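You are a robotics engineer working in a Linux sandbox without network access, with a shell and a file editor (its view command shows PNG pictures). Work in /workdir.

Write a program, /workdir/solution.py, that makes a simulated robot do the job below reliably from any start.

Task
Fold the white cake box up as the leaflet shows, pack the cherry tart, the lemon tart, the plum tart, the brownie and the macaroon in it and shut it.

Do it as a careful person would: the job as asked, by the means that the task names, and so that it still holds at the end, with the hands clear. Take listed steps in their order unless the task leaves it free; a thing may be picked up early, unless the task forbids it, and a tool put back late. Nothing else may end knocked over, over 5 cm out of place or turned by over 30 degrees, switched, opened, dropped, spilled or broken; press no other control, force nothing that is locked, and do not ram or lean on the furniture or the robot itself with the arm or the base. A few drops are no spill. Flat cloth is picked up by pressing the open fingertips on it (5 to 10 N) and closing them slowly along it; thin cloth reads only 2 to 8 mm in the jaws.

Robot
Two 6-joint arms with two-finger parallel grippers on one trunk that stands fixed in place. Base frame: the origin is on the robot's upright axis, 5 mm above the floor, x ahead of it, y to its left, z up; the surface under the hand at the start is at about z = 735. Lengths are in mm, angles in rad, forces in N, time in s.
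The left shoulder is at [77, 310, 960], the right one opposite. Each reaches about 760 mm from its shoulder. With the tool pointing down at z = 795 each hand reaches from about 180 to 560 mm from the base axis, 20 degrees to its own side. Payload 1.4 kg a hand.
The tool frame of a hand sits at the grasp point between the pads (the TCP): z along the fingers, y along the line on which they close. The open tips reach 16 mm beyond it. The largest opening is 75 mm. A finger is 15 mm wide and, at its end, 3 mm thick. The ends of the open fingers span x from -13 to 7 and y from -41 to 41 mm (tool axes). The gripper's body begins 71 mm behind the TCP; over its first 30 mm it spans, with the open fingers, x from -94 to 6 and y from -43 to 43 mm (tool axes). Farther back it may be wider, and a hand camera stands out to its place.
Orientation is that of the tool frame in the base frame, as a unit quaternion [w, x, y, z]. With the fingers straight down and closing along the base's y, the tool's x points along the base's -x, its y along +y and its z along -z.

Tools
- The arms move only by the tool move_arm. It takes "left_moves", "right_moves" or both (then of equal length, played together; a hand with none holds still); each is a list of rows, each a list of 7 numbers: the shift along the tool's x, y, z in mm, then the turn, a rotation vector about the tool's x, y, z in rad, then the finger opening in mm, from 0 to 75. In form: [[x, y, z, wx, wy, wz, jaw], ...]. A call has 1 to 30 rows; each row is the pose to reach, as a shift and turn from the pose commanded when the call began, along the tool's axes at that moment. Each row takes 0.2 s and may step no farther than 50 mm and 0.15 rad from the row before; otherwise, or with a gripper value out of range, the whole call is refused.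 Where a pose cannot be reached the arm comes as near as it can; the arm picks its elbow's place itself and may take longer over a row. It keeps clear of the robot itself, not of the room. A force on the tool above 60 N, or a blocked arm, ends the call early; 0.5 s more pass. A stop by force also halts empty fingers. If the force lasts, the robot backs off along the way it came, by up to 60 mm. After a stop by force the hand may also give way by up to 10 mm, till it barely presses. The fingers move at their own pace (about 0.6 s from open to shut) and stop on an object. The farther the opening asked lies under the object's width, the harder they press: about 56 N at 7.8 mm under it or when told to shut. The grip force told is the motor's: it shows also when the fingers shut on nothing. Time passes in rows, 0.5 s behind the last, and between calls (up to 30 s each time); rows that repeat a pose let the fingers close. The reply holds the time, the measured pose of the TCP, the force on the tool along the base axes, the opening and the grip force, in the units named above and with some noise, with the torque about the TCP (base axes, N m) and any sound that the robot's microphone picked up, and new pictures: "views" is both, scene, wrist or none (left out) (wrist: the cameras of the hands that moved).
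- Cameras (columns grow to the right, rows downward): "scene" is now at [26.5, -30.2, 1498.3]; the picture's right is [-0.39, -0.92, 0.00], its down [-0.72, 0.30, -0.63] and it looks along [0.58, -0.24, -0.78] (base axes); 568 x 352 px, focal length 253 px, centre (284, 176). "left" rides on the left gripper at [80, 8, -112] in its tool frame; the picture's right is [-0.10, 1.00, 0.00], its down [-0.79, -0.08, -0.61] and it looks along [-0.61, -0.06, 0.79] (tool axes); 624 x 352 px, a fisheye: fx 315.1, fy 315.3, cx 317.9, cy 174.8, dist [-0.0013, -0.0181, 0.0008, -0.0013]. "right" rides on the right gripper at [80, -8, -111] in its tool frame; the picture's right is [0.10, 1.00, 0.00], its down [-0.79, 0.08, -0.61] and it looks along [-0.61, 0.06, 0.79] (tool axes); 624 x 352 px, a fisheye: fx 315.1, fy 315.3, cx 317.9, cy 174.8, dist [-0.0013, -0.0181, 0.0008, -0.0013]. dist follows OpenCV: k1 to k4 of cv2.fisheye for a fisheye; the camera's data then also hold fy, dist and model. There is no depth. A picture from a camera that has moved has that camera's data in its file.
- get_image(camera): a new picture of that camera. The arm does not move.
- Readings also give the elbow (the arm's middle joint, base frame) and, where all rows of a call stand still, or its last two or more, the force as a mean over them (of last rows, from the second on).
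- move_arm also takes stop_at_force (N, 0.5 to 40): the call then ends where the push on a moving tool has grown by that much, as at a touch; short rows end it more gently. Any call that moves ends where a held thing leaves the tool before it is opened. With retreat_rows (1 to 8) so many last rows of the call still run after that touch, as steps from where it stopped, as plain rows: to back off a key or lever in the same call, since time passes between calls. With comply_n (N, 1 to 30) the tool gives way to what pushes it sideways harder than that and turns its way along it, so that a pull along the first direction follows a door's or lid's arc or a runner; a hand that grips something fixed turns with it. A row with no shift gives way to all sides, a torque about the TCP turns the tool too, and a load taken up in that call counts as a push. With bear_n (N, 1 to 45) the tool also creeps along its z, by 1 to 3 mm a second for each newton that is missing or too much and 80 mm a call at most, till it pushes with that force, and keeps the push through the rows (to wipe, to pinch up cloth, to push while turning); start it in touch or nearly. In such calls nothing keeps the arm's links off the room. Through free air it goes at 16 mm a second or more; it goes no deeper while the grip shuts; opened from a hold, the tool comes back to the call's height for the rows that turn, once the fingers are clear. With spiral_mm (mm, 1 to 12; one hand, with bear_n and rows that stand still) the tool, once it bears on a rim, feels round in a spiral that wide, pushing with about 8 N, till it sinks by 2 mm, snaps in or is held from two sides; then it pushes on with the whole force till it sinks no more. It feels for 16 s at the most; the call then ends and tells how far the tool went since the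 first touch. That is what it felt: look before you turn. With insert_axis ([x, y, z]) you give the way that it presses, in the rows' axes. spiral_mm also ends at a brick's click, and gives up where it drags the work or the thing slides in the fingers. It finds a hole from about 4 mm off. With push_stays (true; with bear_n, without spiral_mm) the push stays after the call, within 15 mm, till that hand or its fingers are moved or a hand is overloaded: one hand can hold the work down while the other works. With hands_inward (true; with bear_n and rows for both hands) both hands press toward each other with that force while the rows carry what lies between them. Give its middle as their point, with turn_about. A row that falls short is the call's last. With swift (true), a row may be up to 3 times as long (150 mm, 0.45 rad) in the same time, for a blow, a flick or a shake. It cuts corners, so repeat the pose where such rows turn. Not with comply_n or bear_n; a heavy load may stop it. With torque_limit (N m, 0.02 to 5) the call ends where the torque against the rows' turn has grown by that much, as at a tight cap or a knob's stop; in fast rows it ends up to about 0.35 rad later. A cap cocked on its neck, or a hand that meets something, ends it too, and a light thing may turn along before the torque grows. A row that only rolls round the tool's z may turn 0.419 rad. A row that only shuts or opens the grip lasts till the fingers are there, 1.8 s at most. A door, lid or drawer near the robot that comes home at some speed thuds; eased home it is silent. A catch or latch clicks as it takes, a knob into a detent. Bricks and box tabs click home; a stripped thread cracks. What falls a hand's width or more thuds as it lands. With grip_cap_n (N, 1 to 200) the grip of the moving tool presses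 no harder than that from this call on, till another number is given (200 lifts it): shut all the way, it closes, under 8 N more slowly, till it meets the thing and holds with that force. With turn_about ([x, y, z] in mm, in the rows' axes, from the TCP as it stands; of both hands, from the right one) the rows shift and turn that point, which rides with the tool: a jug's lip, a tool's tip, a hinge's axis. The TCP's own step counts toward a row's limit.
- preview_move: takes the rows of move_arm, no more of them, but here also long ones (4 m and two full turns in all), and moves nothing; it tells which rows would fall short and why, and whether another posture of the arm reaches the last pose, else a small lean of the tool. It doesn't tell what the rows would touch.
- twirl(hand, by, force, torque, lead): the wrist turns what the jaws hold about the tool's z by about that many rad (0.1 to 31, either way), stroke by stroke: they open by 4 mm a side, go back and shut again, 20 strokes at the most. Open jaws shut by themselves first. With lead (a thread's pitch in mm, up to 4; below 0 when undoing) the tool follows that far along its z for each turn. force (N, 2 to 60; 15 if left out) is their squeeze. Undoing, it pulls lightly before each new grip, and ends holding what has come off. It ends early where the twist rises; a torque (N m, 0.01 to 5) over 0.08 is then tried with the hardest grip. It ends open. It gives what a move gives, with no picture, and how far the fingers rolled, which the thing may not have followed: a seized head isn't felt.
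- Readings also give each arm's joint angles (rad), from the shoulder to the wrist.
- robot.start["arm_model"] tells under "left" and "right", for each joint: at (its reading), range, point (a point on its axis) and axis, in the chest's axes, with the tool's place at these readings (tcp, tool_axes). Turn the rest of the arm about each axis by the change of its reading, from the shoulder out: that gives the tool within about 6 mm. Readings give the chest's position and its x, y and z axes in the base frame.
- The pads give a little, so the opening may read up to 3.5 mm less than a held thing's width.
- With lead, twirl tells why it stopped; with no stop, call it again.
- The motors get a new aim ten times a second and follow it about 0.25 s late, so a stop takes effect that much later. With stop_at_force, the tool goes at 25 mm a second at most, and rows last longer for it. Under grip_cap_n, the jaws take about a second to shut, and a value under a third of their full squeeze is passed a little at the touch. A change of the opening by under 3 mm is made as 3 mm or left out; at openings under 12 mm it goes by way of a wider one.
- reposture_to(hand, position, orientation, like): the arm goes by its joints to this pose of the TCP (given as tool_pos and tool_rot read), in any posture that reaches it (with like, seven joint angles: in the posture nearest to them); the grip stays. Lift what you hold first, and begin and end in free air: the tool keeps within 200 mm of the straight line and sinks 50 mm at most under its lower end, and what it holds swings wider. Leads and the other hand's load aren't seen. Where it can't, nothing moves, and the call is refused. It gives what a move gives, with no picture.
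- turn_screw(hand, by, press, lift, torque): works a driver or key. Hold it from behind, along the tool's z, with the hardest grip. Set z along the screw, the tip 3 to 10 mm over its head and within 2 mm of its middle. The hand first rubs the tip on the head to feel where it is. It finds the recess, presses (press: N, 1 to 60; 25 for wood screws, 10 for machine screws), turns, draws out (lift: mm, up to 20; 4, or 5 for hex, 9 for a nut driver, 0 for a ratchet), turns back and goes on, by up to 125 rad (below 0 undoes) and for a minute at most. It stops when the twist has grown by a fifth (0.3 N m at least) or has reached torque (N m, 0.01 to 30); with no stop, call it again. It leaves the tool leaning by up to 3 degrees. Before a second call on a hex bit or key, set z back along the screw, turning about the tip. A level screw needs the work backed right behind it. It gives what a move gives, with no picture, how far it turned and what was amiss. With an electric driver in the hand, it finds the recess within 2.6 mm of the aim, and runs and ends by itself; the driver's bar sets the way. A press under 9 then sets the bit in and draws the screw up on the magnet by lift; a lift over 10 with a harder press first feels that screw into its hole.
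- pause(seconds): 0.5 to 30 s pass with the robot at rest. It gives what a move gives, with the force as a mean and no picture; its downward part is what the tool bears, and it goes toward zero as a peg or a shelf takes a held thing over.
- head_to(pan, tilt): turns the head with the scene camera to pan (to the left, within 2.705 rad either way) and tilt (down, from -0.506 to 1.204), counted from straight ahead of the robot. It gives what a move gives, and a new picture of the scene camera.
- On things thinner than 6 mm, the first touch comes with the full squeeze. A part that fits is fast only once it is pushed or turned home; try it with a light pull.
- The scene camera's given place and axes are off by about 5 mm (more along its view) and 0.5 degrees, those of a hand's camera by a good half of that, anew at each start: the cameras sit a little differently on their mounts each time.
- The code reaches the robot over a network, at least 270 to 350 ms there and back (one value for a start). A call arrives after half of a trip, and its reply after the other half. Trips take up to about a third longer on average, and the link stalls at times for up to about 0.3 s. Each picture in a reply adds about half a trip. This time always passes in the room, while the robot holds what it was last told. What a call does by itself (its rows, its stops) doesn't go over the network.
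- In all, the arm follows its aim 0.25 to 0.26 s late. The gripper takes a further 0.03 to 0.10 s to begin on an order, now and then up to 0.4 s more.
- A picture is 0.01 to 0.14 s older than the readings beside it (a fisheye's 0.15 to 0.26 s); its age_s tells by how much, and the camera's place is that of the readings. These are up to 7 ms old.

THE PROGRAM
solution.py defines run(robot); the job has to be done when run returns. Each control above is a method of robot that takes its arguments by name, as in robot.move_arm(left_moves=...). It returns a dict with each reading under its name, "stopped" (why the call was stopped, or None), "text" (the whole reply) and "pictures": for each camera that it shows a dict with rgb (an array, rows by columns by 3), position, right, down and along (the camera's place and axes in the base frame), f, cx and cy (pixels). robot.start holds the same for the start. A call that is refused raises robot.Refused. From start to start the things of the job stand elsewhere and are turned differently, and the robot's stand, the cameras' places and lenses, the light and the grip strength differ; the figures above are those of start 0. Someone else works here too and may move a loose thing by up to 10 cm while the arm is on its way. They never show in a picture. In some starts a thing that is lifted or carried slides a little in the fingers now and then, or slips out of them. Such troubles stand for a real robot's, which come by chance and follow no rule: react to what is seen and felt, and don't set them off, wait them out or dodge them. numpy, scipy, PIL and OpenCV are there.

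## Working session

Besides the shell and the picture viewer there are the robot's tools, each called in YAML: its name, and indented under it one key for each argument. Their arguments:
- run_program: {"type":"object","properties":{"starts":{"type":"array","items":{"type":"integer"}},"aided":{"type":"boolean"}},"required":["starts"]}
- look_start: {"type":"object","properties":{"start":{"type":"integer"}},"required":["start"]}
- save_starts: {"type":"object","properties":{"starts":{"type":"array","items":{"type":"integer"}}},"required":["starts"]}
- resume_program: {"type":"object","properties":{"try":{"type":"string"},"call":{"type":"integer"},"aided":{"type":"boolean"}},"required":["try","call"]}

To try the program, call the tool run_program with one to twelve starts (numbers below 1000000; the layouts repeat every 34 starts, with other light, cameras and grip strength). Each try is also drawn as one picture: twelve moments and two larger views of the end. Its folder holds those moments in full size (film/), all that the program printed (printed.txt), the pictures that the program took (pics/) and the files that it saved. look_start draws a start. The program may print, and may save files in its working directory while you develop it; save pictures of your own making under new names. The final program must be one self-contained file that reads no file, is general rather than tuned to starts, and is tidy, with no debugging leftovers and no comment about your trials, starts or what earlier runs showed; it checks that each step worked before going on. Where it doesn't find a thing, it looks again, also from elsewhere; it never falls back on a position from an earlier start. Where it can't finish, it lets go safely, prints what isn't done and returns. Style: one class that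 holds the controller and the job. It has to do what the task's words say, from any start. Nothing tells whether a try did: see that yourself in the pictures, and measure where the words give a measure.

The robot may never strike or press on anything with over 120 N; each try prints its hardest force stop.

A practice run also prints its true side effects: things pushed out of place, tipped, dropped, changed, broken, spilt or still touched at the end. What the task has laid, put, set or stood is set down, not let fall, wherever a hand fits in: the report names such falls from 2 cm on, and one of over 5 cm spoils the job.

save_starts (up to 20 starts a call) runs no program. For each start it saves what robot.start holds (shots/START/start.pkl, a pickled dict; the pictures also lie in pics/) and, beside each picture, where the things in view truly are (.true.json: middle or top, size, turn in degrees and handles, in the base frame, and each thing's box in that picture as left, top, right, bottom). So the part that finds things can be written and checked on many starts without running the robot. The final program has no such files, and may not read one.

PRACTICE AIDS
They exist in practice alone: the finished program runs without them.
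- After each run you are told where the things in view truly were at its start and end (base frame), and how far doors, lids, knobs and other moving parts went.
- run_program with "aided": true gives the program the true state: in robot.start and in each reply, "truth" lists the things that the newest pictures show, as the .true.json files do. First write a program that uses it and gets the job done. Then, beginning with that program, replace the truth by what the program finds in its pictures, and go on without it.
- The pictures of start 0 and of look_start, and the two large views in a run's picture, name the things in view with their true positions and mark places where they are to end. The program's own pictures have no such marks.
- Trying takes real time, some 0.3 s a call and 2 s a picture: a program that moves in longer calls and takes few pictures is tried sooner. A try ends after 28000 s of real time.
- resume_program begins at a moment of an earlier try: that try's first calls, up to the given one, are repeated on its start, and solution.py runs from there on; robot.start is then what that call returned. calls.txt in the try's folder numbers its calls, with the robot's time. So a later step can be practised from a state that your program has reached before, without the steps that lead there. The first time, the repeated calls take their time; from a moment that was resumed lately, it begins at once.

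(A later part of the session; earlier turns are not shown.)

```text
start 37: the program ran to its end; ended at 53 s after 13 calls; force stops 0; side effects: none; picture: runs/050_start37/film.png
truly, at the start (base frame, mm): white cake box middle [359.0, -301.0, 733.0], turned -158.0 degrees; cherry tart middle [356.0, 164.0, 754.0], turned 152.0 degrees; white cake box inside top [360.0, -302.0, 734.0], turned -158.0 degrees; lemon tart middle [426.0, 126.0, 754.0], turned -171.0 degrees; plum tart middle [496.0, 88.0, 754.0], turned -134.0 degrees; brownie middle [352.0, 82.0, 755.0], turned 160.0 degrees; macaroon middle [431.0, 39.0, 756.0], turned 152.0 degrees; white cake box front wall middle [319.0, -202.0, 733.0], turned to -0.1 degrees (shut 90.0, open 0.0); white cake box wall top middle [310.0, -179.0, 733.0], turned to 0.0 degrees (shut 90.0, open 0.0); white cake box inner wall middle [301.0, -158.0, 733.0], turned to 0.0 degrees (shut 90.0, open 0.0); white cake box left front ear middle [426.0, -156.0, 733.0], turned to -0.0 degrees (shut 90.0, open 0.0); white cake box left side middle [468.0, -257.0, 733.0], turned to -0.0 degrees (shut 90.0, open 0.0); white cake box right front ear middle [210.0, -244.0, 733.0], turned to -0.0 degrees (shut 90.0, open 0.0); white cake box right side middle [251.0, -345.0, 733.0], turned to -0.0 degrees (shut 90.0, open 0.0); white cake box back wall middle [400.0, -400.0, 733.0], turned to -0.0 degrees (shut 90.0, open 0.0); white cake box left back ear middle [507.0, -356.0, 733.0], turned to 0.0 degrees (shut 90.0, open 0.0)
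truly, at the end (base frame, mm): white cake box middle [359.0, -301.0, 733.0], turned -158.0 degrees; cherry tart middle [356.0, 164.0, 754.0], turned 152.0 degrees; white cake box inside top [360.0, -302.0, 734.0], turned -158.0 degrees; lemon tart middle [426.0, 126.0, 754.0], turned -171.0 degrees; plum tart middle [496.0, 88.0, 754.0], turned -134.0 degrees; brownie middle [352.0, 82.0, 755.0], turned 160.0 degrees; macaroon middle [431.0, 39.0, 756.0], turned 152.0 degrees; cooling board middle [409.0, 94.0, 737.0], turned -118.0 degrees; white cake box left front ear middle [426.0, -156.0, 733.0], turned to -0.0 degrees (shut 90.0, open 0.0); white cake box inner wall middle [301.0, -158.0, 733.0], turned to 0.0 degrees (shut 90.0, open 0.0); white cake box wall top middle [310.0, -179.0, 733.0], turned to 0.0 degrees (shut 90.0, open 0.0); white cake box right back ear middle [291.0, -444.0, 733.0], turned to 0.0 degrees (shut 90.0, open 0.0); white cake box front wall middle [319.0, -202.0, 733.0], turned to -0.1 degrees (shut 90.0, open 0.0); white cake box right lid wing middle [339.0, -538.0, 733.0], turned to 0.0 degrees (shut 90.0, open 0.0); white cake box right side middle [251.0, -345.0, 733.0], turned to -0.0 degrees (shut 90.0, open 0.0); white cake box left side middle [468.0, -257.0, 733.0], turned to -0.0 degrees (shut 90.0, open 0.0)
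truly, parts that move: white cake box front wall turns from 90 (shut) to 0 (open) degrees: -0.1 at the start, -0.1 to -0.1 on the way, -0.1 at the end; white cake box wall top turns from 90 (shut) to 0 (open) degrees: 0 at the start, 0 to 0 on the way, 0 at the end; white cake box inner wall turns from 90 (shut) to 0 (open) degrees: 0 at the start, 0 to 0 on the way, 0 at the end; white cake box left front ear turns from 90 (shut) to 0 (open) degrees: -0 at the start, -0 to -0 on the way, -0 at the end; white cake box left side turns from 90 (shut) to 0 (open) degrees: -0 at the start, -0 to -0 on the way, -0 at the end; white cake box right front ear turns from 90 (shut) to 0 (open) degrees: -0 at the start, -0 to -0 on the way, -0 at the end; white cake box right side turns from 90 (shut) to 0 (open) degrees: -0 at the start, -0 to -0 on the way, -0 at the end; white cake box back wall turns from 90 (shut) to 0 (open) degrees: -0 at the start, -0 to -0 on the way, -0 at the end
tips True [-2.8  3.2  2.8]
tips False [-0.  0.  0.]

start 38: the program ran to its end; ended at 48 s after 10 calls; force stops 0; side effects: none; picture: runs/050_start38/film.png
truly, at the start (base frame, mm): white cake box middle [488.0, -15.0, 742.0], turned 171.0 degrees; cherry tart middle [450.0, 364.0, 763.0], turned 177.0 degrees; white cake box inside top [488.0, -17.0, 743.0], turned 171.0 degrees; lemon tart middle [530.0, 359.0, 763.0], turned -146.0 degrees; plum tart middle [609.0, 355.0, 763.0], turned -109.0 degrees; brownie middle [481.0, 288.0, 764.0], turned -175.0 degrees; macaroon middle [571.0, 282.0, 765.0], turned 177.0 degrees; white cake box right side middle [372.0, 4.0, 742.0], turned to 0.0 degrees (shut 90.0, open 0.0); white cake box right back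 ear middle [355.0, -102.0, 742.0], turned to 0.0 degrees (shut 90.0, open 0.0); white cake box right front ear middle [390.0, 111.0, 742.0], turned to 0.0 degrees (shut 90.0, open 0.0); white cake box right lid wing middle [348.0, -207.0, 742.0], turned to 0.0 degrees (shut 90.0, open 0.0); white cake box back wall middle [471.0, -121.0, 742.0], turned to -0.0 degrees (shut 90.0, open 0.0); white cake box front wall middle [505.0, 91.0, 742.0], turned to -0.0 degrees (shut 90.0, open 0.0); white cake box lid middle [454.0, -222.0, 742.0], turned to 0.0 degrees (shut 90.0, open 0.0); white cake box wall top middle [509.0, 114.0, 742.0], turned to -0.0 degrees (shut 90.0, open 0.0); white cake box inner wall middle [513.0, 137.0, 742.0], turned to 0.0 degrees (shut 90.0, open 0.0)
truly, at the end (base frame, mm): white cake box middle [488.0, -15.0, 742.0], turned 171.0 degrees; cherry tart middle [450.0, 364.0, 763.0], turned 177.0 degrees; white cake box inside top [488.0, -17.0, 743.0], turned 171.0 degrees; lemon tart middle [530.0, 359.0, 763.0], turned -146.0 degrees; plum tart middle [609.0, 355.0, 763.0], turned -109.0 degrees; brownie middle [481.0, 288.0, 764.0], turned -175.0 degrees; macaroon middle [571.0, 282.0, 765.0], turned 177.0 degrees; cooling board middle [528.0, 322.0, 746.0], turned -93.0 degrees; white cake box inner wall middle [513.0, 137.0, 742.0], turned to 0.0 degrees (shut 90.0, open 0.0); white cake box wall top middle [509.0, 114.0, 742.0], turned to -0.0 degrees (shut 90.0, open 0.0); white cake box front wall middle [505.0, 91.0, 742.0], turned to -0.0 degrees (shut 90.0, open 0.0); white cake box left front ear middle [621.0, 74.0, 742.0], turned to 0.0 degrees (shut 90.0, open 0.0); white cake box right front ear middle [390.0, 111.0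, 742.0], turned to 0.0 degrees (shut 90.0, open 0.0); white cake box left side middle [604.0, -34.0, 742.0], turned to 0.0 degrees (shut 90.0, open 0.0); box leaflet middle [766.0, -8.0, 873.0], turned -81.0 degrees; white cake box lid flap middle [439.0, -318.0, 742.0], turned to 0.0 degrees (shut 90.0, open 0.0)
truly, parts that move: white cake box right side turns from 90 (shut) to 0 (open) degrees: 0 at the start, 0 to 0 on the way, 0 at the end; white cake box right back ear turns from 90 (shut) to 0 (open) degrees: 0 at the start, 0 to 0 on the way, 0 at the end; white cake box right front ear turns from 90 (shut) to 0 (open) degrees: 0 at the start, 0 to 0 on the way, 0 at the end; white cake box right lid wing turns from 90 (shut) to 0 (open) degrees: 0 at the start, 0 to 0 on the way, 0 at the end; white cake box back wall turns from 90 (shut) to 0 (open) degrees: -0 at the start, -0 to -0 on the way, -0 at the end; white cake box front wall turns from 90 (shut) to 0 (open) degrees: -0 at the start, -0 to -0 on the way, -0 at the end; white cake box lid turns from 90 (shut) to 0 (open) degrees: 0 at the start, 0 to 0 on the way, 0 at the end; white cake box wall top turns from 90 (shut) to 0 (open) degrees: -0 at the start, -0 to -0 on the way, -0 at the end
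tips True [ 1.7 -4.9 -0.1]
tips True [ 0.4 -0.6 -0.3]

start 39: the program ran to its end; ended at 44 s after 11 calls; force stops 0; side effects: none; picture: runs/050_start39/film.png
truly, at the start (base frame, mm): white cake box middle [427.0, -176.0, 751.0], turned -161.0 degrees; cherry tart middle [368.0, 200.0, 773.0], turned 180.0 degrees; white cake box inside top [427.0, -177.0, 753.0], turned -161.0 degrees; lemon tart middle [448.0, 199.0, 773.0], turned -143.0 degrees; plum tart middle [528.0, 198.0, 773.0], turned -106.0 degrees; brownie middle [403.0, 125.0, 774.0], turned -172.0 degrees; macaroon middle [493.0, 124.0, 774.0], turned 180.0 degrees; white cake box right front ear middle [281.0, -111.0, 751.0], turned to 0.0 degrees (shut 90.0, open 0.0); white cake box right side middle [316.0, -214.0, 751.0], turned to 0.0 degrees (shut 90.0, open 0.0); white cake box front wall middle [392.0, -74.0, 751.0], turned to -0.0 degrees (shut 90.0, open 0.0); white cake box wall top middle [384.0, -52.0, 751.0], turned to -0.0 degrees (shut 90.0, open 0.0); white cake box inner wall middle [376.0, -30.0, 751.0], turned to 0.0 degrees (shut 90.0, open 0.0); white cake box right back ear middle [351.0, -315.0, 751.0], turned to 0.0 degrees (shut 90.0, open 0.0); white cake box back wall middle [462.0, -277.0, 751.0], turned to -0.0 degrees (shut 90.0, open 0.0); white cake box left front ear middle [502.0, -35.0, 751.0], turned to 0.0 degrees (shut 90.0, open 0.0); white cake box left side middle [537.0, -138.0, 751.0], turned to 0.0 degrees (shut 90.0, open 0.0)
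truly, at the end (base frame, mm): white cake box middle [427.0, -176.0, 751.0], turned -161.0 degrees; cherry tart middle [368.0, 200.0, 773.0], turned 180.0 degrees; white cake box inside top [427.0, -177.0, 753.0], turned -161.0 degrees; lemon tart middle [448.0, 199.0, 773.0], turned -143.0 degrees; plum tart middle [528.0, 198.0, 773.0], turned -106.0 degrees; brownie middle [403.0, 125.0, 774.0], turned -172.0 degrees; macaroon middle [493.0, 124.0, 774.0], turned 180.0 degrees; cooling board middle [448.0, 162.0, 756.0], turned -90.0 degrees; white cake box left front ear middle [502.0, -35.0, 751.0], turned to 0.0 degrees (shut 90.0, open 0.0); white cake box inner wall middle [376.0, -30.0, 751.0], turned to 0.0 degrees (shut 90.0, open 0.0); white cake box wall top middle [384.0, -52.0, 751.0], turned to -0.0 degrees (shut 90.0, open 0.0); white cake box front wall middle [392.0, -74.0, 751.0], turned to -0.0 degrees (shut 90.0, open 0.0); white cake box left side middle [537.0, -138.0, 751.0], turned to 0.0 degrees (shut 90.0, open 0.0); white cake box right lid wing middle [394.0, -411.0, 751.0], turned to 0.0 degrees (shut 90.0, open 0.0); white cake box right back ear middle [351.0, -315.0, 751.0], turned to 0.0 degrees (shut 90.0, open 0.0); white cake box right front ear middle [281.0, -111.0, 751.0], turned to 0.0 degrees (shut 90.0, open 0.0)
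truly, parts that move: white cake box right front ear turns from 90 (shut) to 0 (open) degrees: 0 at the start, 0 to 0 on the way, 0 at the end; white cake box right side turns from 90 (shut) to 0 (open) degrees: 0 at the start, 0 to 0 on the way, 0 at the end; white cake box front wall turns from 90 (shut) to 0 (open) degrees: -0 at the start, -0 to -0 on the way, -0 at the end; white cake box wall top turns from 90 (shut) to 0 (open) degrees: -0 at the start, -0 to -0 on the way, -0 at the end; white cake box inner wall turns from 90 (shut) to 0 (open) degrees: 0 at the start, 0 to 0 on the way, 0 at the end; white cake box right back ear turns from 90 (shut) to 0 (open) degrees: 0 at the start, 0 to 0 on the way, 0 at the end; white cake box back wall turns from 90 (shut) to 0 (open) degrees: -0 at the start, -0 to -0 on the way, -0 at the end; white cake box left front ear turns from 90 (shut) to 0 (open) degrees: 0 at the start, 0 to 0 on the way, 0 at the end
tips True [ 0.1 -2.8  0.1]
tips True [-3.7  2.2 -0.1]

start 40: the program ran to its end; ended at 42 s after 10 calls; force stops 0; side effects: none; picture: runs/050_start40/film.png
truly, at the start (base frame, mm): white cake box middle [469.0, -120.0, 745.0], turned -170.0 degrees; cherry tart middle [451.0, 229.0, 767.0], turned -153.0 degrees; white cake box inside top [469.0, -121.0, 747.0], turned -170.0 degrees; lemon tart middle [523.0, 265.0, 767.0], turned -116.0 degrees; plum tart middle [595.0, 300.0, 767.0], turned -79.0 degrees; brownie middle [516.0, 178.0, 768.0], turned -145.0 degrees; macaroon middle [597.0, 218.0, 768.0], turned -153.0 degrees; white cake box right front ear middle [335.0, -33.0, 745.0], turned to 0.0 degrees (shut 90.0, open 0.0); white cake box right side middle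 [354.0, -140.0, 745.0], turned to 0.0 degrees (shut 90.0, open 0.0); cooling board middle [540.0, 232.0, 750.0], turned -63.0 degrees; white cake box front wall middle [450.0, -14.0, 745.0], turned to -0.0 degrees (shut 90.0, open 0.0); white cake box wall top middle [446.0, 9.0, 745.0], turned to -0.0 degrees (shut 90.0, open 0.0); white cake box inner wall middle [442.0, 32.0, 745.0], turned to 0.0 degrees (shut 90.0, open 0.0); white cake box right back ear middle [373.0, -245.0, 745.0], turned to 0.0 degrees (shut 90.0, open 0.0); white cake box back wall middle [488.0, -225.0, 745.0], turned to -0.0 degrees (shut 90.0, open 0.0); white cake box left front ear middle [565.0, 8.0, 745.0], turned to 0.0 degrees (shut 90.0, open 0.0)
truly, at the end (base frame, mm): white cake box middle [469.0, -120.0, 745.0], turned -170.0 degrees; cherry tart middle [451.0, 229.0, 767.0], turned -153.0 degrees; white cake box inside top [469.0, -121.0, 747.0], turned -170.0 degrees; lemon tart middle [523.0, 265.0, 767.0], turned -116.0 degrees; plum tart middle [595.0, 300.0, 767.0], turned -79.0 degrees; brownie middle [516.0, 178.0, 768.0], turned -145.0 degrees; macaroon middle [597.0, 218.0, 768.0], turned -153.0 degrees; cooling board middle [540.0, 232.0, 750.0], turned -63.0 degrees; white cake box left front ear middle [565.0, 8.0, 745.0], turned to 0.0 degrees (shut 90.0, open 0.0); white cake box inner wall middle [442.0, 32.0, 745.0], turned to 0.0 degrees (shut 90.0, open 0.0); white cake box wall top middle [446.0, 9.0, 745.0], turned to -0.0 degrees (shut 90.0, open 0.0); white cake box front wall middle [450.0, -14.0, 745.0], turned to -0.0 degrees (shut 90.0, open 0.0); white cake box left side middle [584.0, -99.0, 745.0], turned to 0.0 degrees (shut 90.0, open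 0.0); white cake box right lid wing middle [400.0, -347.0, 745.0], turned to 0.0 degrees (shut 90.0, open 0.0); box leaflet middle [785.0, -77.0, 877.0], turned -94.0 degrees; white cake box right front ear middle [335.0, -33.0, 745.0], turned to 0.0 degrees (shut 90.0, open 0.0)
truly, parts that move: white cake box right front ear turns from 90 (shut) to 0 (open) degrees: 0 at the start, 0 to 0 on the way, 0 at the end; white cake box right side turns from 90 (shut) to 0 (open) degrees: 0 at the start, 0 to 0 on the way, 0 at the end; white cake box front wall turns from 90 (shut) to 0 (open) degrees: -0 at the start, -0 to -0 on the way, -0 at the end; white cake box wall top turns from 90 (shut) to 0 (open) degrees: -0 at the start, -0 to -0 on the way, -0 at the end; white cake box inner wall turns from 90 (shut) to 0 (open) degrees: 0 at the start, 0 to 0 on the way, 0 at the end; white cake box right back ear turns from 90 (shut) to 0 (open) degrees: 0 at the start, 0 to 0 on the way, 0 at the end; white cake box back wall turns from 90 (shut) to 0 (open) degrees: -0 at the start, -0 to -0 on the way, -0 at the end; white cake box left front ear turns from 90 (shut) to 0 (open) degrees: 0 at the start, 0 to 0 on the way, 0 at the end
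tips True [-2.1 -0.   4.3]
tips True [0.2 1.5 1.9]

start 41: the program ran to its end; ended at 47 s after 11 calls; force stops 0; side effects: none; picture: runs/050_start41/film.png
truly, at the start (base frame, mm): white cake box middle [479.0, -308.0, 739.0], turned 160.0 degrees; cherry tart middle [716.0, 109.0, 760.0], turned 78.0 degrees; white cake box inside top [478.0, -309.0, 740.0], turned 160.0 degrees; lemon tart middle [697.0, 31.0, 760.0], turned 115.0 degrees; plum tart middle [679.0, -47.0, 760.0], turned 152.0 degrees; brownie middle [635.0, 91.0, 761.0], turned 86.0 degrees; macaroon middle [615.0, 3.0, 762.0], turned 78.0 degrees; white cake box right side middle [369.0, -267.0, 739.0], turned to 0.0 degrees (shut 90.0, open 0.0); white cake box right front ear middle [407.0, -165.0, 739.0], turned to 0.0 degrees (shut 90.0, open 0.0); white cake box front wall middle [516.0, -207.0, 739.0], turned to -0.0 degrees (shut 90.0, open 0.0); white cake box right back ear middle [332.0, -367.0, 739.0], turned to 0.0 degrees (shut 90.0, open 0.0); white cake box wall top middle [524.0, -185.0, 739.0], turned to -0.0 degrees (shut 90.0, open 0.0); white cake box inner wall middle [533.0, -163.0, 739.0], turned to 0.0 degrees (shut 90.0, open 0.0); white cake box back wall middle [441.0, -408.0, 739.0], turned to -0.0 degrees (shut 90.0, open 0.0); white cake box left side middle [588.0, -349.0, 739.0], turned to 0.0 degrees (shut 90.0, open 0.0); white cake box right lid wing middle [304.0, -469.0, 739.0], turned to 0.0 degrees (shut 90.0, open 0.0)
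truly, at the end (base frame, mm): white cake box middle [479.0, -308.0, 739.0], turned 160.0 degrees; cherry tart middle [716.0, 109.0, 760.0], turned 78.0 degrees; white cake box inside top [478.0, -309.0, 740.0], turned 160.0 degrees; lemon tart middle [697.0, 31.0, 760.0], turned 115.0 degrees; plum tart middle [679.0, -47.0, 760.0], turned 152.0 degrees; brownie middle [635.0, 91.0, 761.0], turned 86.0 degrees; macaroon middle [615.0, 3.0, 762.0], turned 78.0 degrees; cooling board middle [661.0, 39.0, 743.0], turned 168.0 degrees; white cake box inner wall middle [533.0, -163.0, 739.0], turned to 0.0 degrees (shut 90.0, open 0.0); white cake box wall top middle [524.0, -185.0, 739.0], turned to -0.0 degrees (shut 90.0, open 0.0); white cake box front wall middle [516.0, -207.0, 739.0], turned to -0.0 degrees (shut 90.0, open 0.0); white cake box right lid wing middle [304.0, -469.0, 739.0], turned to 0.0 degrees (shut 90.0, open 0.0); white cake box left front ear middle [626.0, -247.0, 739.0], turned to 0.0 degrees (shut 90.0, open 0.0); white cake box right front ear middle [407.0, -165.0, 739.0], turned to 0.0 degrees (shut 90.0, open 0.0); white cake box right back ear middle [332.0, -367.0, 739.0], turned to 0.0 degrees (shut 90.0, open 0.0); white cake box lid middle [405.0, -504.0, 739.0], turned to 0.0 degrees (shut 90.0, open 0.0)
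truly, parts that move: white cake box right side turns from 90 (shut) to 0 (open) degrees: 0 at the start, 0 to 0 on the way, 0 at the end; white cake box right front ear turns from 90 (shut) to 0 (open) degrees: 0 at the start, 0 to 0 on the way, 0 at the end; white cake box front wall turns from 90 (shut) to 0 (open) degrees: -0 at the start, -0 to -0 on the way, -0 at the end; white cake box right back ear turns from 90 (shut) to 0 (open) degrees: 0 at the start, 0 to 0 on the way, 0 at the end; white cake box wall top turns from 90 (shut) to 0 (open) degrees: -0 at the start, -0 to -0 on the way, -0 at the end; white cake box inner wall turns from 90 (shut) to 0 (open) degrees: 0 at the start, 0 to 0 on the way, 0 at the end; white cake box back wall turns from 90 (shut) to 0 (open) degrees: -0 at the start, -0 to -0 on the way, -0 at the end; white cake box left side turns from 90 (shut) to 0 (open) degrees: 0 at the start, 0 to 0 on the way, 0 at the end
tips True [-0.4 -1.7  0.5]
tips False [-0. -0. -0.]

start 42: the program ran to its end; ended at 42 s after 10 calls; force stops 0; side effects: none; picture: runs/050_start42/film.png
truly, at the start (base frame, mm): white cake box middle [514.0, -183.0, 751.0], turned 151.0 degrees; cherry tart middle [535.0, 235.0, 772.0], turned 88.0 degrees; white cake box inside top [514.0, -185.0, 752.0], turned 151.0 degrees; lemon tart middle [531.0, 155.0, 772.0], turned 125.0 degrees; plum tart middle [527.0, 75.0, 772.0], turned 162.0 degrees; brownie middle [459.0, 203.0, 773.0], turned 96.0 degrees; macaroon middle [454.0, 113.0, 774.0], turned 88.0 degrees; cooling board middle [494.0, 156.0, 755.0], turned 178.0 degrees; white cake box right side middle [412.0, -126.0, 751.0], turned to 0.0 degrees (shut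 90.0, open 0.0); white cake box right back ear middle [361.0, -220.0, 751.0], turned to 0.0 degrees (shut 90.0, open 0.0); white cake box right front ear middle [465.0, -31.0, 751.0], turned to 0.0 degrees (shut 90.0, open 0.0); white cake box right lid wing middle [318.0, -316.0, 751.0], turned to 0.0 degrees (shut 90.0, open 0.0); white cake box back wall middle [463.0, -277.0, 751.0], turned to -0.0 degrees (shut 90.0, open 0.0); white cake box front wall middle [566.0, -89.0, 751.0], turned to -0.0 degrees (shut 90.0, open 0.0); white cake box lid middle [413.0, -366.0, 751.0], turned to 0.0 degrees (shut 90.0, open 0.0); white cake box wall top middle [578.0, -68.0, 751.0], turned to -0.0 degrees (shut 90.0, open 0.0)
truly, at the end (base frame, mm): white cake box middle [514.0, -183.0, 751.0], turned 151.0 degrees; cherry tart middle [535.0, 235.0, 772.0], turned 88.0 degrees; white cake box inside top [514.0, -185.0, 752.0], turned 151.0 degrees; lemon tart middle [531.0, 155.0, 772.0], turned 125.0 degrees; plum tart middle [527.0, 75.0, 772.0], turned 162.0 degrees; brownie middle [459.0, 203.0, 773.0], turned 96.0 degrees; macaroon middle [454.0, 113.0, 774.0], turned 88.0 degrees; cooling board middle [494.0, 156.0, 755.0], turned 178.0 degrees; white cake box right front ear middle [465.0, -31.0, 751.0], turned to 0.0 degrees (shut 90.0, open 0.0); white cake box inner wall middle [589.0, -48.0, 751.0], turned to 0.0 degrees (shut 90.0, open 0.0); white cake box wall top middle [578.0, -68.0, 751.0], turned to -0.0 degrees (shut 90.0, open 0.0); white cake box front wall middle [566.0, -89.0, 751.0], turned to -0.0 degrees (shut 90.0, open 0.0); white cake box right side middle [412.0, -126.0, 751.0], turned to 0.0 degrees (shut 90.0, open 0.0); white cake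 box lid flap middle [366.0, -452.0, 751.0], turned to 0.0 degrees (shut 90.0, open 0.0); white cake box right lid wing middle [318.0, -316.0, 751.0], turned to 0.0 degrees (shut 90.0, open 0.0); white cake box lid middle [413.0, -366.0, 751.0], turned to 0.0 degrees (shut 90.0, open 0.0)
truly, parts that move: white cake box right side turns from 90 (shut) to 0 (open) degrees: 0 at the start, 0 to 0 on the way, 0 at the end; white cake box right back ear turns from 90 (shut) to 0 (open) degrees: 0 at the start, 0 to 0 on the way, 0 at the end; white cake box right front ear turns from 90 (shut) to 0 (open) degrees: 0 at the start, 0 to 0 on the way, 0 at the end; white cake box right lid wing turns from 90 (shut) to 0 (open) degrees: 0 at the start, 0 to 0 on the way, 0 at the end; white cake box back wall turns from 90 (shut) to 0 (open) degrees: -0 at the start, -0 to -0 on the way, -0 at the end; white cake box front wall turns from 90 (shut) to 0 (open) degrees: -0 at the start, -0 to -0 on the way, -0 at the end; white cake box lid turns from 90 (shut) to 0 (open) degrees: 0 at the start, 0 to 0 on the way, 0 at the end; white cake box wall top turns from 90 (shut) to 0 (open) degrees: -0 at the start, -0 to -0 on the way, -0 at the end
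tips True [-2.7  1.8  0.1]
tips True [-6.5  2.2  2.3]

start 43: the program ran to its end; ended at 46 s after 11 calls; force stops 0; side effects: none; picture: runs/050_start43/film.png
truly, at the start (base frame, mm): white cake box middle [487.0, -250.0, 750.0], turned 11.0 degrees; cherry tart middle [608.0, 114.0, 771.0], turned -7.0 degrees; white cake box inside top [487.0, -248.0, 752.0], turned 11.0 degrees; lemon tart middle [529.0, 125.0, 771.0], turned 30.0 degrees; plum tart middle [450.0, 135.0, 771.0], turned 67.0 degrees; brownie middle [582.0, 193.0, 773.0], turned 1.0 degrees; macaroon middle [493.0, 204.0, 773.0], turned -7.0 degrees; white cake box left back ear middle [352.0, -168.0, 750.0], turned to 0.0 degrees (shut 90.0, open 0.0); white cake box left lid wing middle [341.0, -62.0, 750.0], turned to 0.0 degrees (shut 90.0, open 0.0); white cake box lid middle [447.0, -44.0, 750.0], turned to 0.0 degrees (shut 90.0, open 0.0); white cake box back wall middle [467.0, -145.0, 750.0], turned to -0.0 degrees (shut 90.0, open 0.0); white cake box left side middle [372.0, -272.0, 750.0], turned to -0.0 degrees (shut 90.0, open 0.0); white cake box lid flap middle [428.0, 51.0, 750.0], turned to 0.1 degrees (shut 90.0, open 0.0); white cake box right lid wing middle [552.0, -21.0, 750.0], turned to 0.0 degrees (shut 90.0, open 0.0); white cake box left front ear middle [393.0, -379.0, 750.0], turned to -0.0 degrees (shut 90.0, open 0.0); white cake box right back ear middle [581.0, -123.0, 750.0], turned to 0.0 degrees (shut 90.0, open 0.0)
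truly, at the end (base frame, mm): white cake box middle [487.0, -250.0, 750.0], turned 11.0 degrees; cherry tart middle [608.0, 114.0, 771.0], turned -7.0 degrees; white cake box inside top [487.0, -248.0, 752.0], turned 11.0 degrees; lemon tart middle [529.0, 125.0, 771.0], turned 30.0 degrees; plum tart middle [450.0, 135.0, 771.0], turned 67.0 degrees; brownie middle [582.0, 193.0, 773.0], turned 1.0 degrees; macaroon middle [493.0, 204.0, 773.0], turned -7.0 degrees; cooling board middle [533.0, 161.0, 755.0], turned 83.0 degrees; white cake box lid flap middle [428.0, 51.0, 750.0], turned to 0.1 degrees (shut 90.0, open 0.0); white cake box right lid wing middle [552.0, -21.0, 750.0], turned to 0.0 degrees (shut 90.0, open 0.0); white cake box lid middle [447.0, -44.0, 750.0], turned to 0.0 degrees (shut 90.0, open 0.0); white cake box left front ear middle [393.0, -379.0, 750.0], turned to -0.0 degrees (shut 90.0, open 0.0); white cake box left lid wing middle [341.0, -62.0, 750.0], turned to 0.0 degrees (shut 90.0, open 0.0); white cake box right back ear middle [581.0, -123.0, 750.0], turned to 0.0 degrees (shut 90.0, open 0.0); white cake box back wall middle [467.0, -145.0, 750.0], turned to -0.0 degrees (shut 90.0, open 0.0); white cake box left side middle [372.0, -272.0, 750.0], turned to -0.0 degrees (shut 90.0, open 0.0)
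truly, parts that move: white cake box left back ear turns from 90 (shut) to 0 (open) degrees: 0 at the start, 0 to 0 on the way, 0 at the end; white cake box left lid wing turns from 90 (shut) to 0 (open) degrees: 0 at the start, 0 to 0 on the way, 0 at the end; white cake box lid turns from 90 (shut) to 0 (open) degrees: 0 at the start, 0 to 0 on the way, 0 at the end; white cake box back wall turns from 90 (shut) to 0 (open) degrees: -0 at the start, -0 to -0 on the way, -0 at the end; white cake box left side turns from 90 (shut) to 0 (open) degrees: -0 at the start, -0 to -0 on the way, -0 at the end; white cake box lid flap turns from 90 (shut) to 0 (open) degrees: 0.1 at the start, 0.1 to 0.1 on the way, 0.1 at the end; white cake box right lid wing turns from 90 (shut) to 0 (open) degrees: 0 at the start, 0 to 0 on the way, 0 at the end; white cake box left front ear turns from 90 (shut) to 0 (open) degrees: -0 at the start, -0 to -0 on the way, -0 at the end
tips True [-4.  -2.3  5. ]
   fit [109.6 141.3] box [ 487.1 -250.   748.5] 11.0
tips True [-1.6 -1.1  5.2]

start 44: the program ran to its end; ended at 44 s after 10 calls; force stops 0; side effects: none; picture: runs/050_start44/film.png
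truly, at the start (base frame, mm): white cake box middle [452.0, -123.0, 748.0], turned 157.0 degrees; cherry tart middle [595.0, 181.0, 769.0], turned 13.0 degrees; white cake box inside top [451.0, -125.0, 749.0], turned 157.0 degrees; lemon tart middle [517.0, 164.0, 769.0], turned 50.0 degrees; plum tart middle [439.0, 146.0, 769.0], turned 87.0 degrees; brownie middle [544.0, 246.0, 770.0], turned 21.0 degrees; macaroon middle [456.0, 226.0, 771.0], turned 13.0 degrees; white cake box right side middle [344.0, -78.0, 748.0], turned to 0.0 degrees (shut 90.0, open 0.0); white cake box right back ear middle [303.0, -176.0, 748.0], turned to 0.0 degrees (shut 90.0, open 0.0); white cake box back wall middle [410.0, -222.0, 748.0], turned to -0.0 degrees (shut 90.0, open 0.0); white cake box right front ear middle [386.0, 22.0, 748.0], turned to 0.0 degrees (shut 90.0, open 0.0); white cake box right lid wing middle [271.0, -277.0, 748.0], turned to 0.0 degrees (shut 90.0, open 0.0); white cake box front wall middle [493.0, -24.0, 748.0], turned to -0.0 degrees (shut 90.0, open 0.0); white cake box lid middle [371.0, -316.0, 748.0], turned to -0.0 degrees (shut 90.0, open 0.0); white cake box wall top middle [503.0, -2.0, 748.0], turned to -0.0 degrees (shut 90.0, open 0.0); white cake box inner wall middle [512.0, 19.0, 748.0], turned to -0.0 degrees (shut 90.0, open 0.0)
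truly, at the end (base frame, mm): white cake box middle [452.0, -123.0, 748.0], turned 157.0 degrees; cherry tart middle [595.0, 181.0, 769.0], turned 13.0 degrees; white cake box inside top [451.0, -125.0, 749.0], turned 157.0 degrees; lemon tart middle [517.0, 164.0, 769.0], turned 50.0 degrees; plum tart middle [439.0, 146.0, 769.0], turned 87.0 degrees; brownie middle [544.0, 246.0, 770.0], turned 21.0 degrees; macaroon middle [456.0, 226.0, 771.0], turned 13.0 degrees; cooling board middle [509.0, 200.0, 752.0], turned 103.0 degrees; white cake box inner wall middle [512.0, 19.0, 748.0], turned to -0.0 degrees (shut 90.0, open 0.0); white cake box right front ear middle [386.0, 22.0, 748.0], turned to 0.0 degrees (shut 90.0, open 0.0); white cake box wall top middle [503.0, -2.0, 748.0], turned to -0.0 degrees (shut 90.0, open 0.0); white cake box front wall middle [493.0, -24.0, 748.0], turned to -0.0 degrees (shut 90.0, open 0.0); white cake box lid flap middle [333.0, -406.0, 748.0], turned to 0.0 degrees (shut 90.0, open 0.0); white cake box right lid wing middle [271.0, -277.0, 748.0], turned to 0.0 degrees (shut 90.0, open 0.0); white cake box lid middle [371.0, -316.0, 748.0], turned to -0.0 degrees (shut 90.0, open 0.0); white cake box left front ear middle [602.0, -68.0, 748.0], turned to -0.0 degrees (shut 90.0, open 0.0)
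truly, parts that move: white cake box right side turns from 90 (shut) to 0 (open) degrees: 0 at the start, 0 to 0 on the way, 0 at the end; white cake box right back ear turns from 90 (shut) to 0 (open) degrees: 0 at the start, 0 to 0 on the way, 0 at the end; white cake box back wall turns from 90 (shut) to 0 (open) degrees: -0 at the start, -0 to -0 on the way, -0 at the end; white cake box right front ear turns from 90 (shut) to 0 (open) degrees: 0 at the start, 0 to 0 on the way, 0 at the end; white cake box right lid wing turns from 90 (shut) to 0 (open) degrees: 0 at the start, 0 to 0 on the way, 0 at the end; white cake box front wall turns from 90 (shut) to 0 (open) degrees: -0 at the start, -0 to -0 on the way, -0 at the end; white cake box lid turns from 90 (shut) to 0 (open) degrees: -0 at the start, -0 to -0 on the way, -0 at the end; white cake box wall top turns from 90 (shut) to 0 (open) degrees: -0 at the start, -0 to -0 on the way, -0 at the end
tips True [3.8 1.  1.1]
tips True [-2.8  0.3  3.3]

start 45: the program ran to its end; ended at 49 s after 11 calls; force stops 0; side effects: none; picture: runs/050_start45/film.png
truly, at the start (base frame, mm): white cake box middle [515.0, -235.0, 741.0], turned 164.0 degrees; cherry tart middle [423.0, 113.0, 763.0], turned -157.0 degrees; white cake box inside top [514.0, -236.0, 743.0], turned 164.0 degrees; lemon tart middle [497.0, 143.0, 763.0], turned -120.0 degrees; plum tart middle [571.0, 173.0, 763.0], turned -83.0 degrees; brownie middle [484.0, 58.0, 764.0], turned -149.0 degrees; macaroon middle [567.0, 91.0, 764.0], turned -157.0 degrees; white cake box right side middle [402.0, -203.0, 741.0], turned to -0.0 degrees (shut 90.0, open 0.0); white cake box right front ear middle [432.0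, -98.0, 741.0], turned to -0.0 degrees (shut 90.0, open 0.0); white cake box right back ear middle [373.0, -305.0, 741.0], turned to 0.0 degrees (shut 90.0, open 0.0); white cake box front wall middle [544.0, -131.0, 741.0], turned to -0.0 degrees (shut 90.0, open 0.0); white cake box right lid wing middle [353.0, -409.0, 741.0], turned to 0.0 degrees (shut 90.0, open 0.0); white cake box back wall middle [485.0, -338.0, 741.0], turned to 0.0 degrees (shut 90.0, open 0.0); white cake box wall top middle [550.0, -108.0, 741.0], turned to 0.0 degrees (shut 90.0, open 0.0); white cake box inner wall middle [557.0, -86.0, 741.0], turned to 0.0 degrees (shut 90.0, open 0.0); white cake box lid middle [458.0, -436.0, 741.0], turned to -0.0 degrees (shut 90.0, open 0.0)
truly, at the end (base frame, mm): white cake box middle [515.0, -235.0, 741.0], turned 164.0 degrees; cherry tart middle [423.0, 113.0, 763.0], turned -157.0 degrees; white cake box inside top [514.0, -236.0, 743.0], turned 164.0 degrees; lemon tart middle [497.0, 143.0, 763.0], turned -120.0 degrees; plum tart middle [571.0, 173.0, 763.0], turned -83.0 degrees; brownie middle [484.0, 58.0, 764.0], turned -149.0 degrees; macaroon middle [567.0, 91.0, 764.0], turned -157.0 degrees; cooling board middle [511.0, 109.0, 746.0], turned -67.0 degrees; white cake box inner wall middle [557.0, -86.0, 741.0], turned to 0.0 degrees (shut 90.0, open 0.0); white cake box wall top middle [550.0, -108.0, 741.0], turned to 0.0 degrees (shut 90.0, open 0.0); white cake box front wall middle [544.0, -131.0, 741.0], turned to -0.0 degrees (shut 90.0, open 0.0); white cake box right front ear middle [432.0, -98.0, 741.0], turned to -0.0 degrees (shut 90.0, open 0.0); white cake box right lid wing middle [353.0, -409.0, 741.0],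 turned to 0.0 degrees (shut 90.0, open 0.0); white cake box left front ear middle [657.0, -162.0, 741.0], turned to 0.0 degrees (shut 90.0, open 0.0); white cake box lid flap middle [431.0, -530.0, 741.0], turned to 0.0 degrees (shut 90.0, open 0.0); white cake box right back ear middle [373.0, -305.0, 741.0], turned to 0.0 degrees (shut 90.0, open 0.0)
truly, parts that move: white cake box right side turns from 90 (shut) to 0 (open) degrees: -0 at the start, -0 to -0 on the way, -0 at the end; white cake box right front ear turns from 90 (shut) to 0 (open) degrees: -0 at the start, -0 to -0 on the way, -0 at the end; white cake box right back ear turns from 90 (shut) to 0 (open) degrees: 0 at the start, 0 to 0 on the way, 0 at the end; white cake box front wall turns from 90 (shut) to 0 (open) degrees: -0 at the start, -0 to -0 on the way, -0 at the end; white cake box right lid wing turns from 90 (shut) to 0 (open) degrees: 0 at the start, 0 to 0 on the way, 0 at the end; white cake box back wall turns from 90 (shut) to 0 (open) degrees: 0 at the start, 0 to 0 on the way, 0 at the end; white cake box wall top turns from 90 (shut) to 0 (open) degrees: 0 at the start, 0 to 0 on the way, 0 at the end; white cake box inner wall turns from 90 (shut) to 0 (open) degrees: 0 at the start, 0 to 0 on the way, 0 at the end
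tips True [-1.8 -1.  -0.1]
tips True [-2.7  0.2  1.3]
```

```bash
cd /workdir; du -sh runs; df -h . | tail -1
```

```text
1.3G	runs
/dev/vda        252G  2.7G   79G   4% /
```

```bash
cd /workdir && rm -f /tmp/*.png; cat > dev/logs.py <<'E'
import sys,pickle,glob,copy; sys.path.insert(0,'/workdir'); sys.path.insert(0,'/workdir/dev')
import numpy as np, cv2
from PIL import Image
def load(run): return pickle.load(open(f'/workdir/runs/{run}/log.pkl','rb'))
def runs(pat): return sorted(p.split('/')[-2] for p in glob.glob(f'/workdir/runs/{pat}/log.pkl'))
def sheet(ims,cols,out='/tmp/a.png',k=1,labels=None):
    ims=[cv2.resize(np.ascontiguousarray(i if i.ndim==3 else np.dstack([i]*3)).astype(np.uint8),(int(ims[0].shape[1]*k),int(ims[0].shape[0]*k)),interpolation=cv2.INTER_AREA if k<=1 else cv2.INTER_CUBIC) for i in ims]
    for i,l in zip(ims,labels or []): cv2.putText(i,str(l),(3,14),0,.5,(255,255,0),1)
    while len(ims)%cols: ims.append(ims[0]*0)
    Image.fromarray(np.vstack([np.hstack(ims[i:i+cols]) for i in range(0,len(ims),cols)])).save(out)
E
python3 - <<'E'
import sys; sys.path.insert(0,'dev')
from logs import *
ims=[]
for r in runs('050_*'):
    L=load(r); p=[x for n,x,e in L if n=='head_to'][0]; ims.append(p['pictures']['scene']['rgb'])
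    print(r,[t for t in p['truth'] if 'leaflet' in t['name']]) if r[-2:] in('34','38') else 0
sheet(ims,3,k=1.1,labels=runs('050_*'))
print(p['text'])
E
```

```text
050_start34 []
050_start38 []
t: 4.7
left_tool_pos: [248.2, 478.2, 999.5]
left_tool_rot: [-0.002, -0.002, 1.0, -0.002]
left_ft_force: [3.2, 0.6, 1.6]
left_moment: [0.04, -0.04, 0.03]
left_gripper_width: 75.0
left_grasp_force: 0.0
left_joint angles: [-0.654, 0.084, 0.0, 1.662, 1.401, 1.571, -0.653]
left_elbow: [94.0, 326.0, 1223.0]
right_tool_pos: [247.8, -482.3, 999.7]
right_tool_rot: [-0.004, 0.0, 1.0, -0.003]
right_ft_force: [2.4, -1.8, 0.3]
right_moment: [0.0, 0.04, -0.03]
right_gripper_width: 75.0
right_grasp_force: 0.0
right_joint angles: [-0.661, 0.089, 0.0, 1.655, 1.398, 1.581, -0.661]
right_elbow: [93.9, -327.0, 1223.1]
chest position: [-0.0, 0.1, 960.0]
chest axes: [[1.0, 0.0, 0.0], [0.0, 1.0, 0.0], [0.0, 0.0, 1.0]]
head pan, tilt: [-0.152, 1.002]
```

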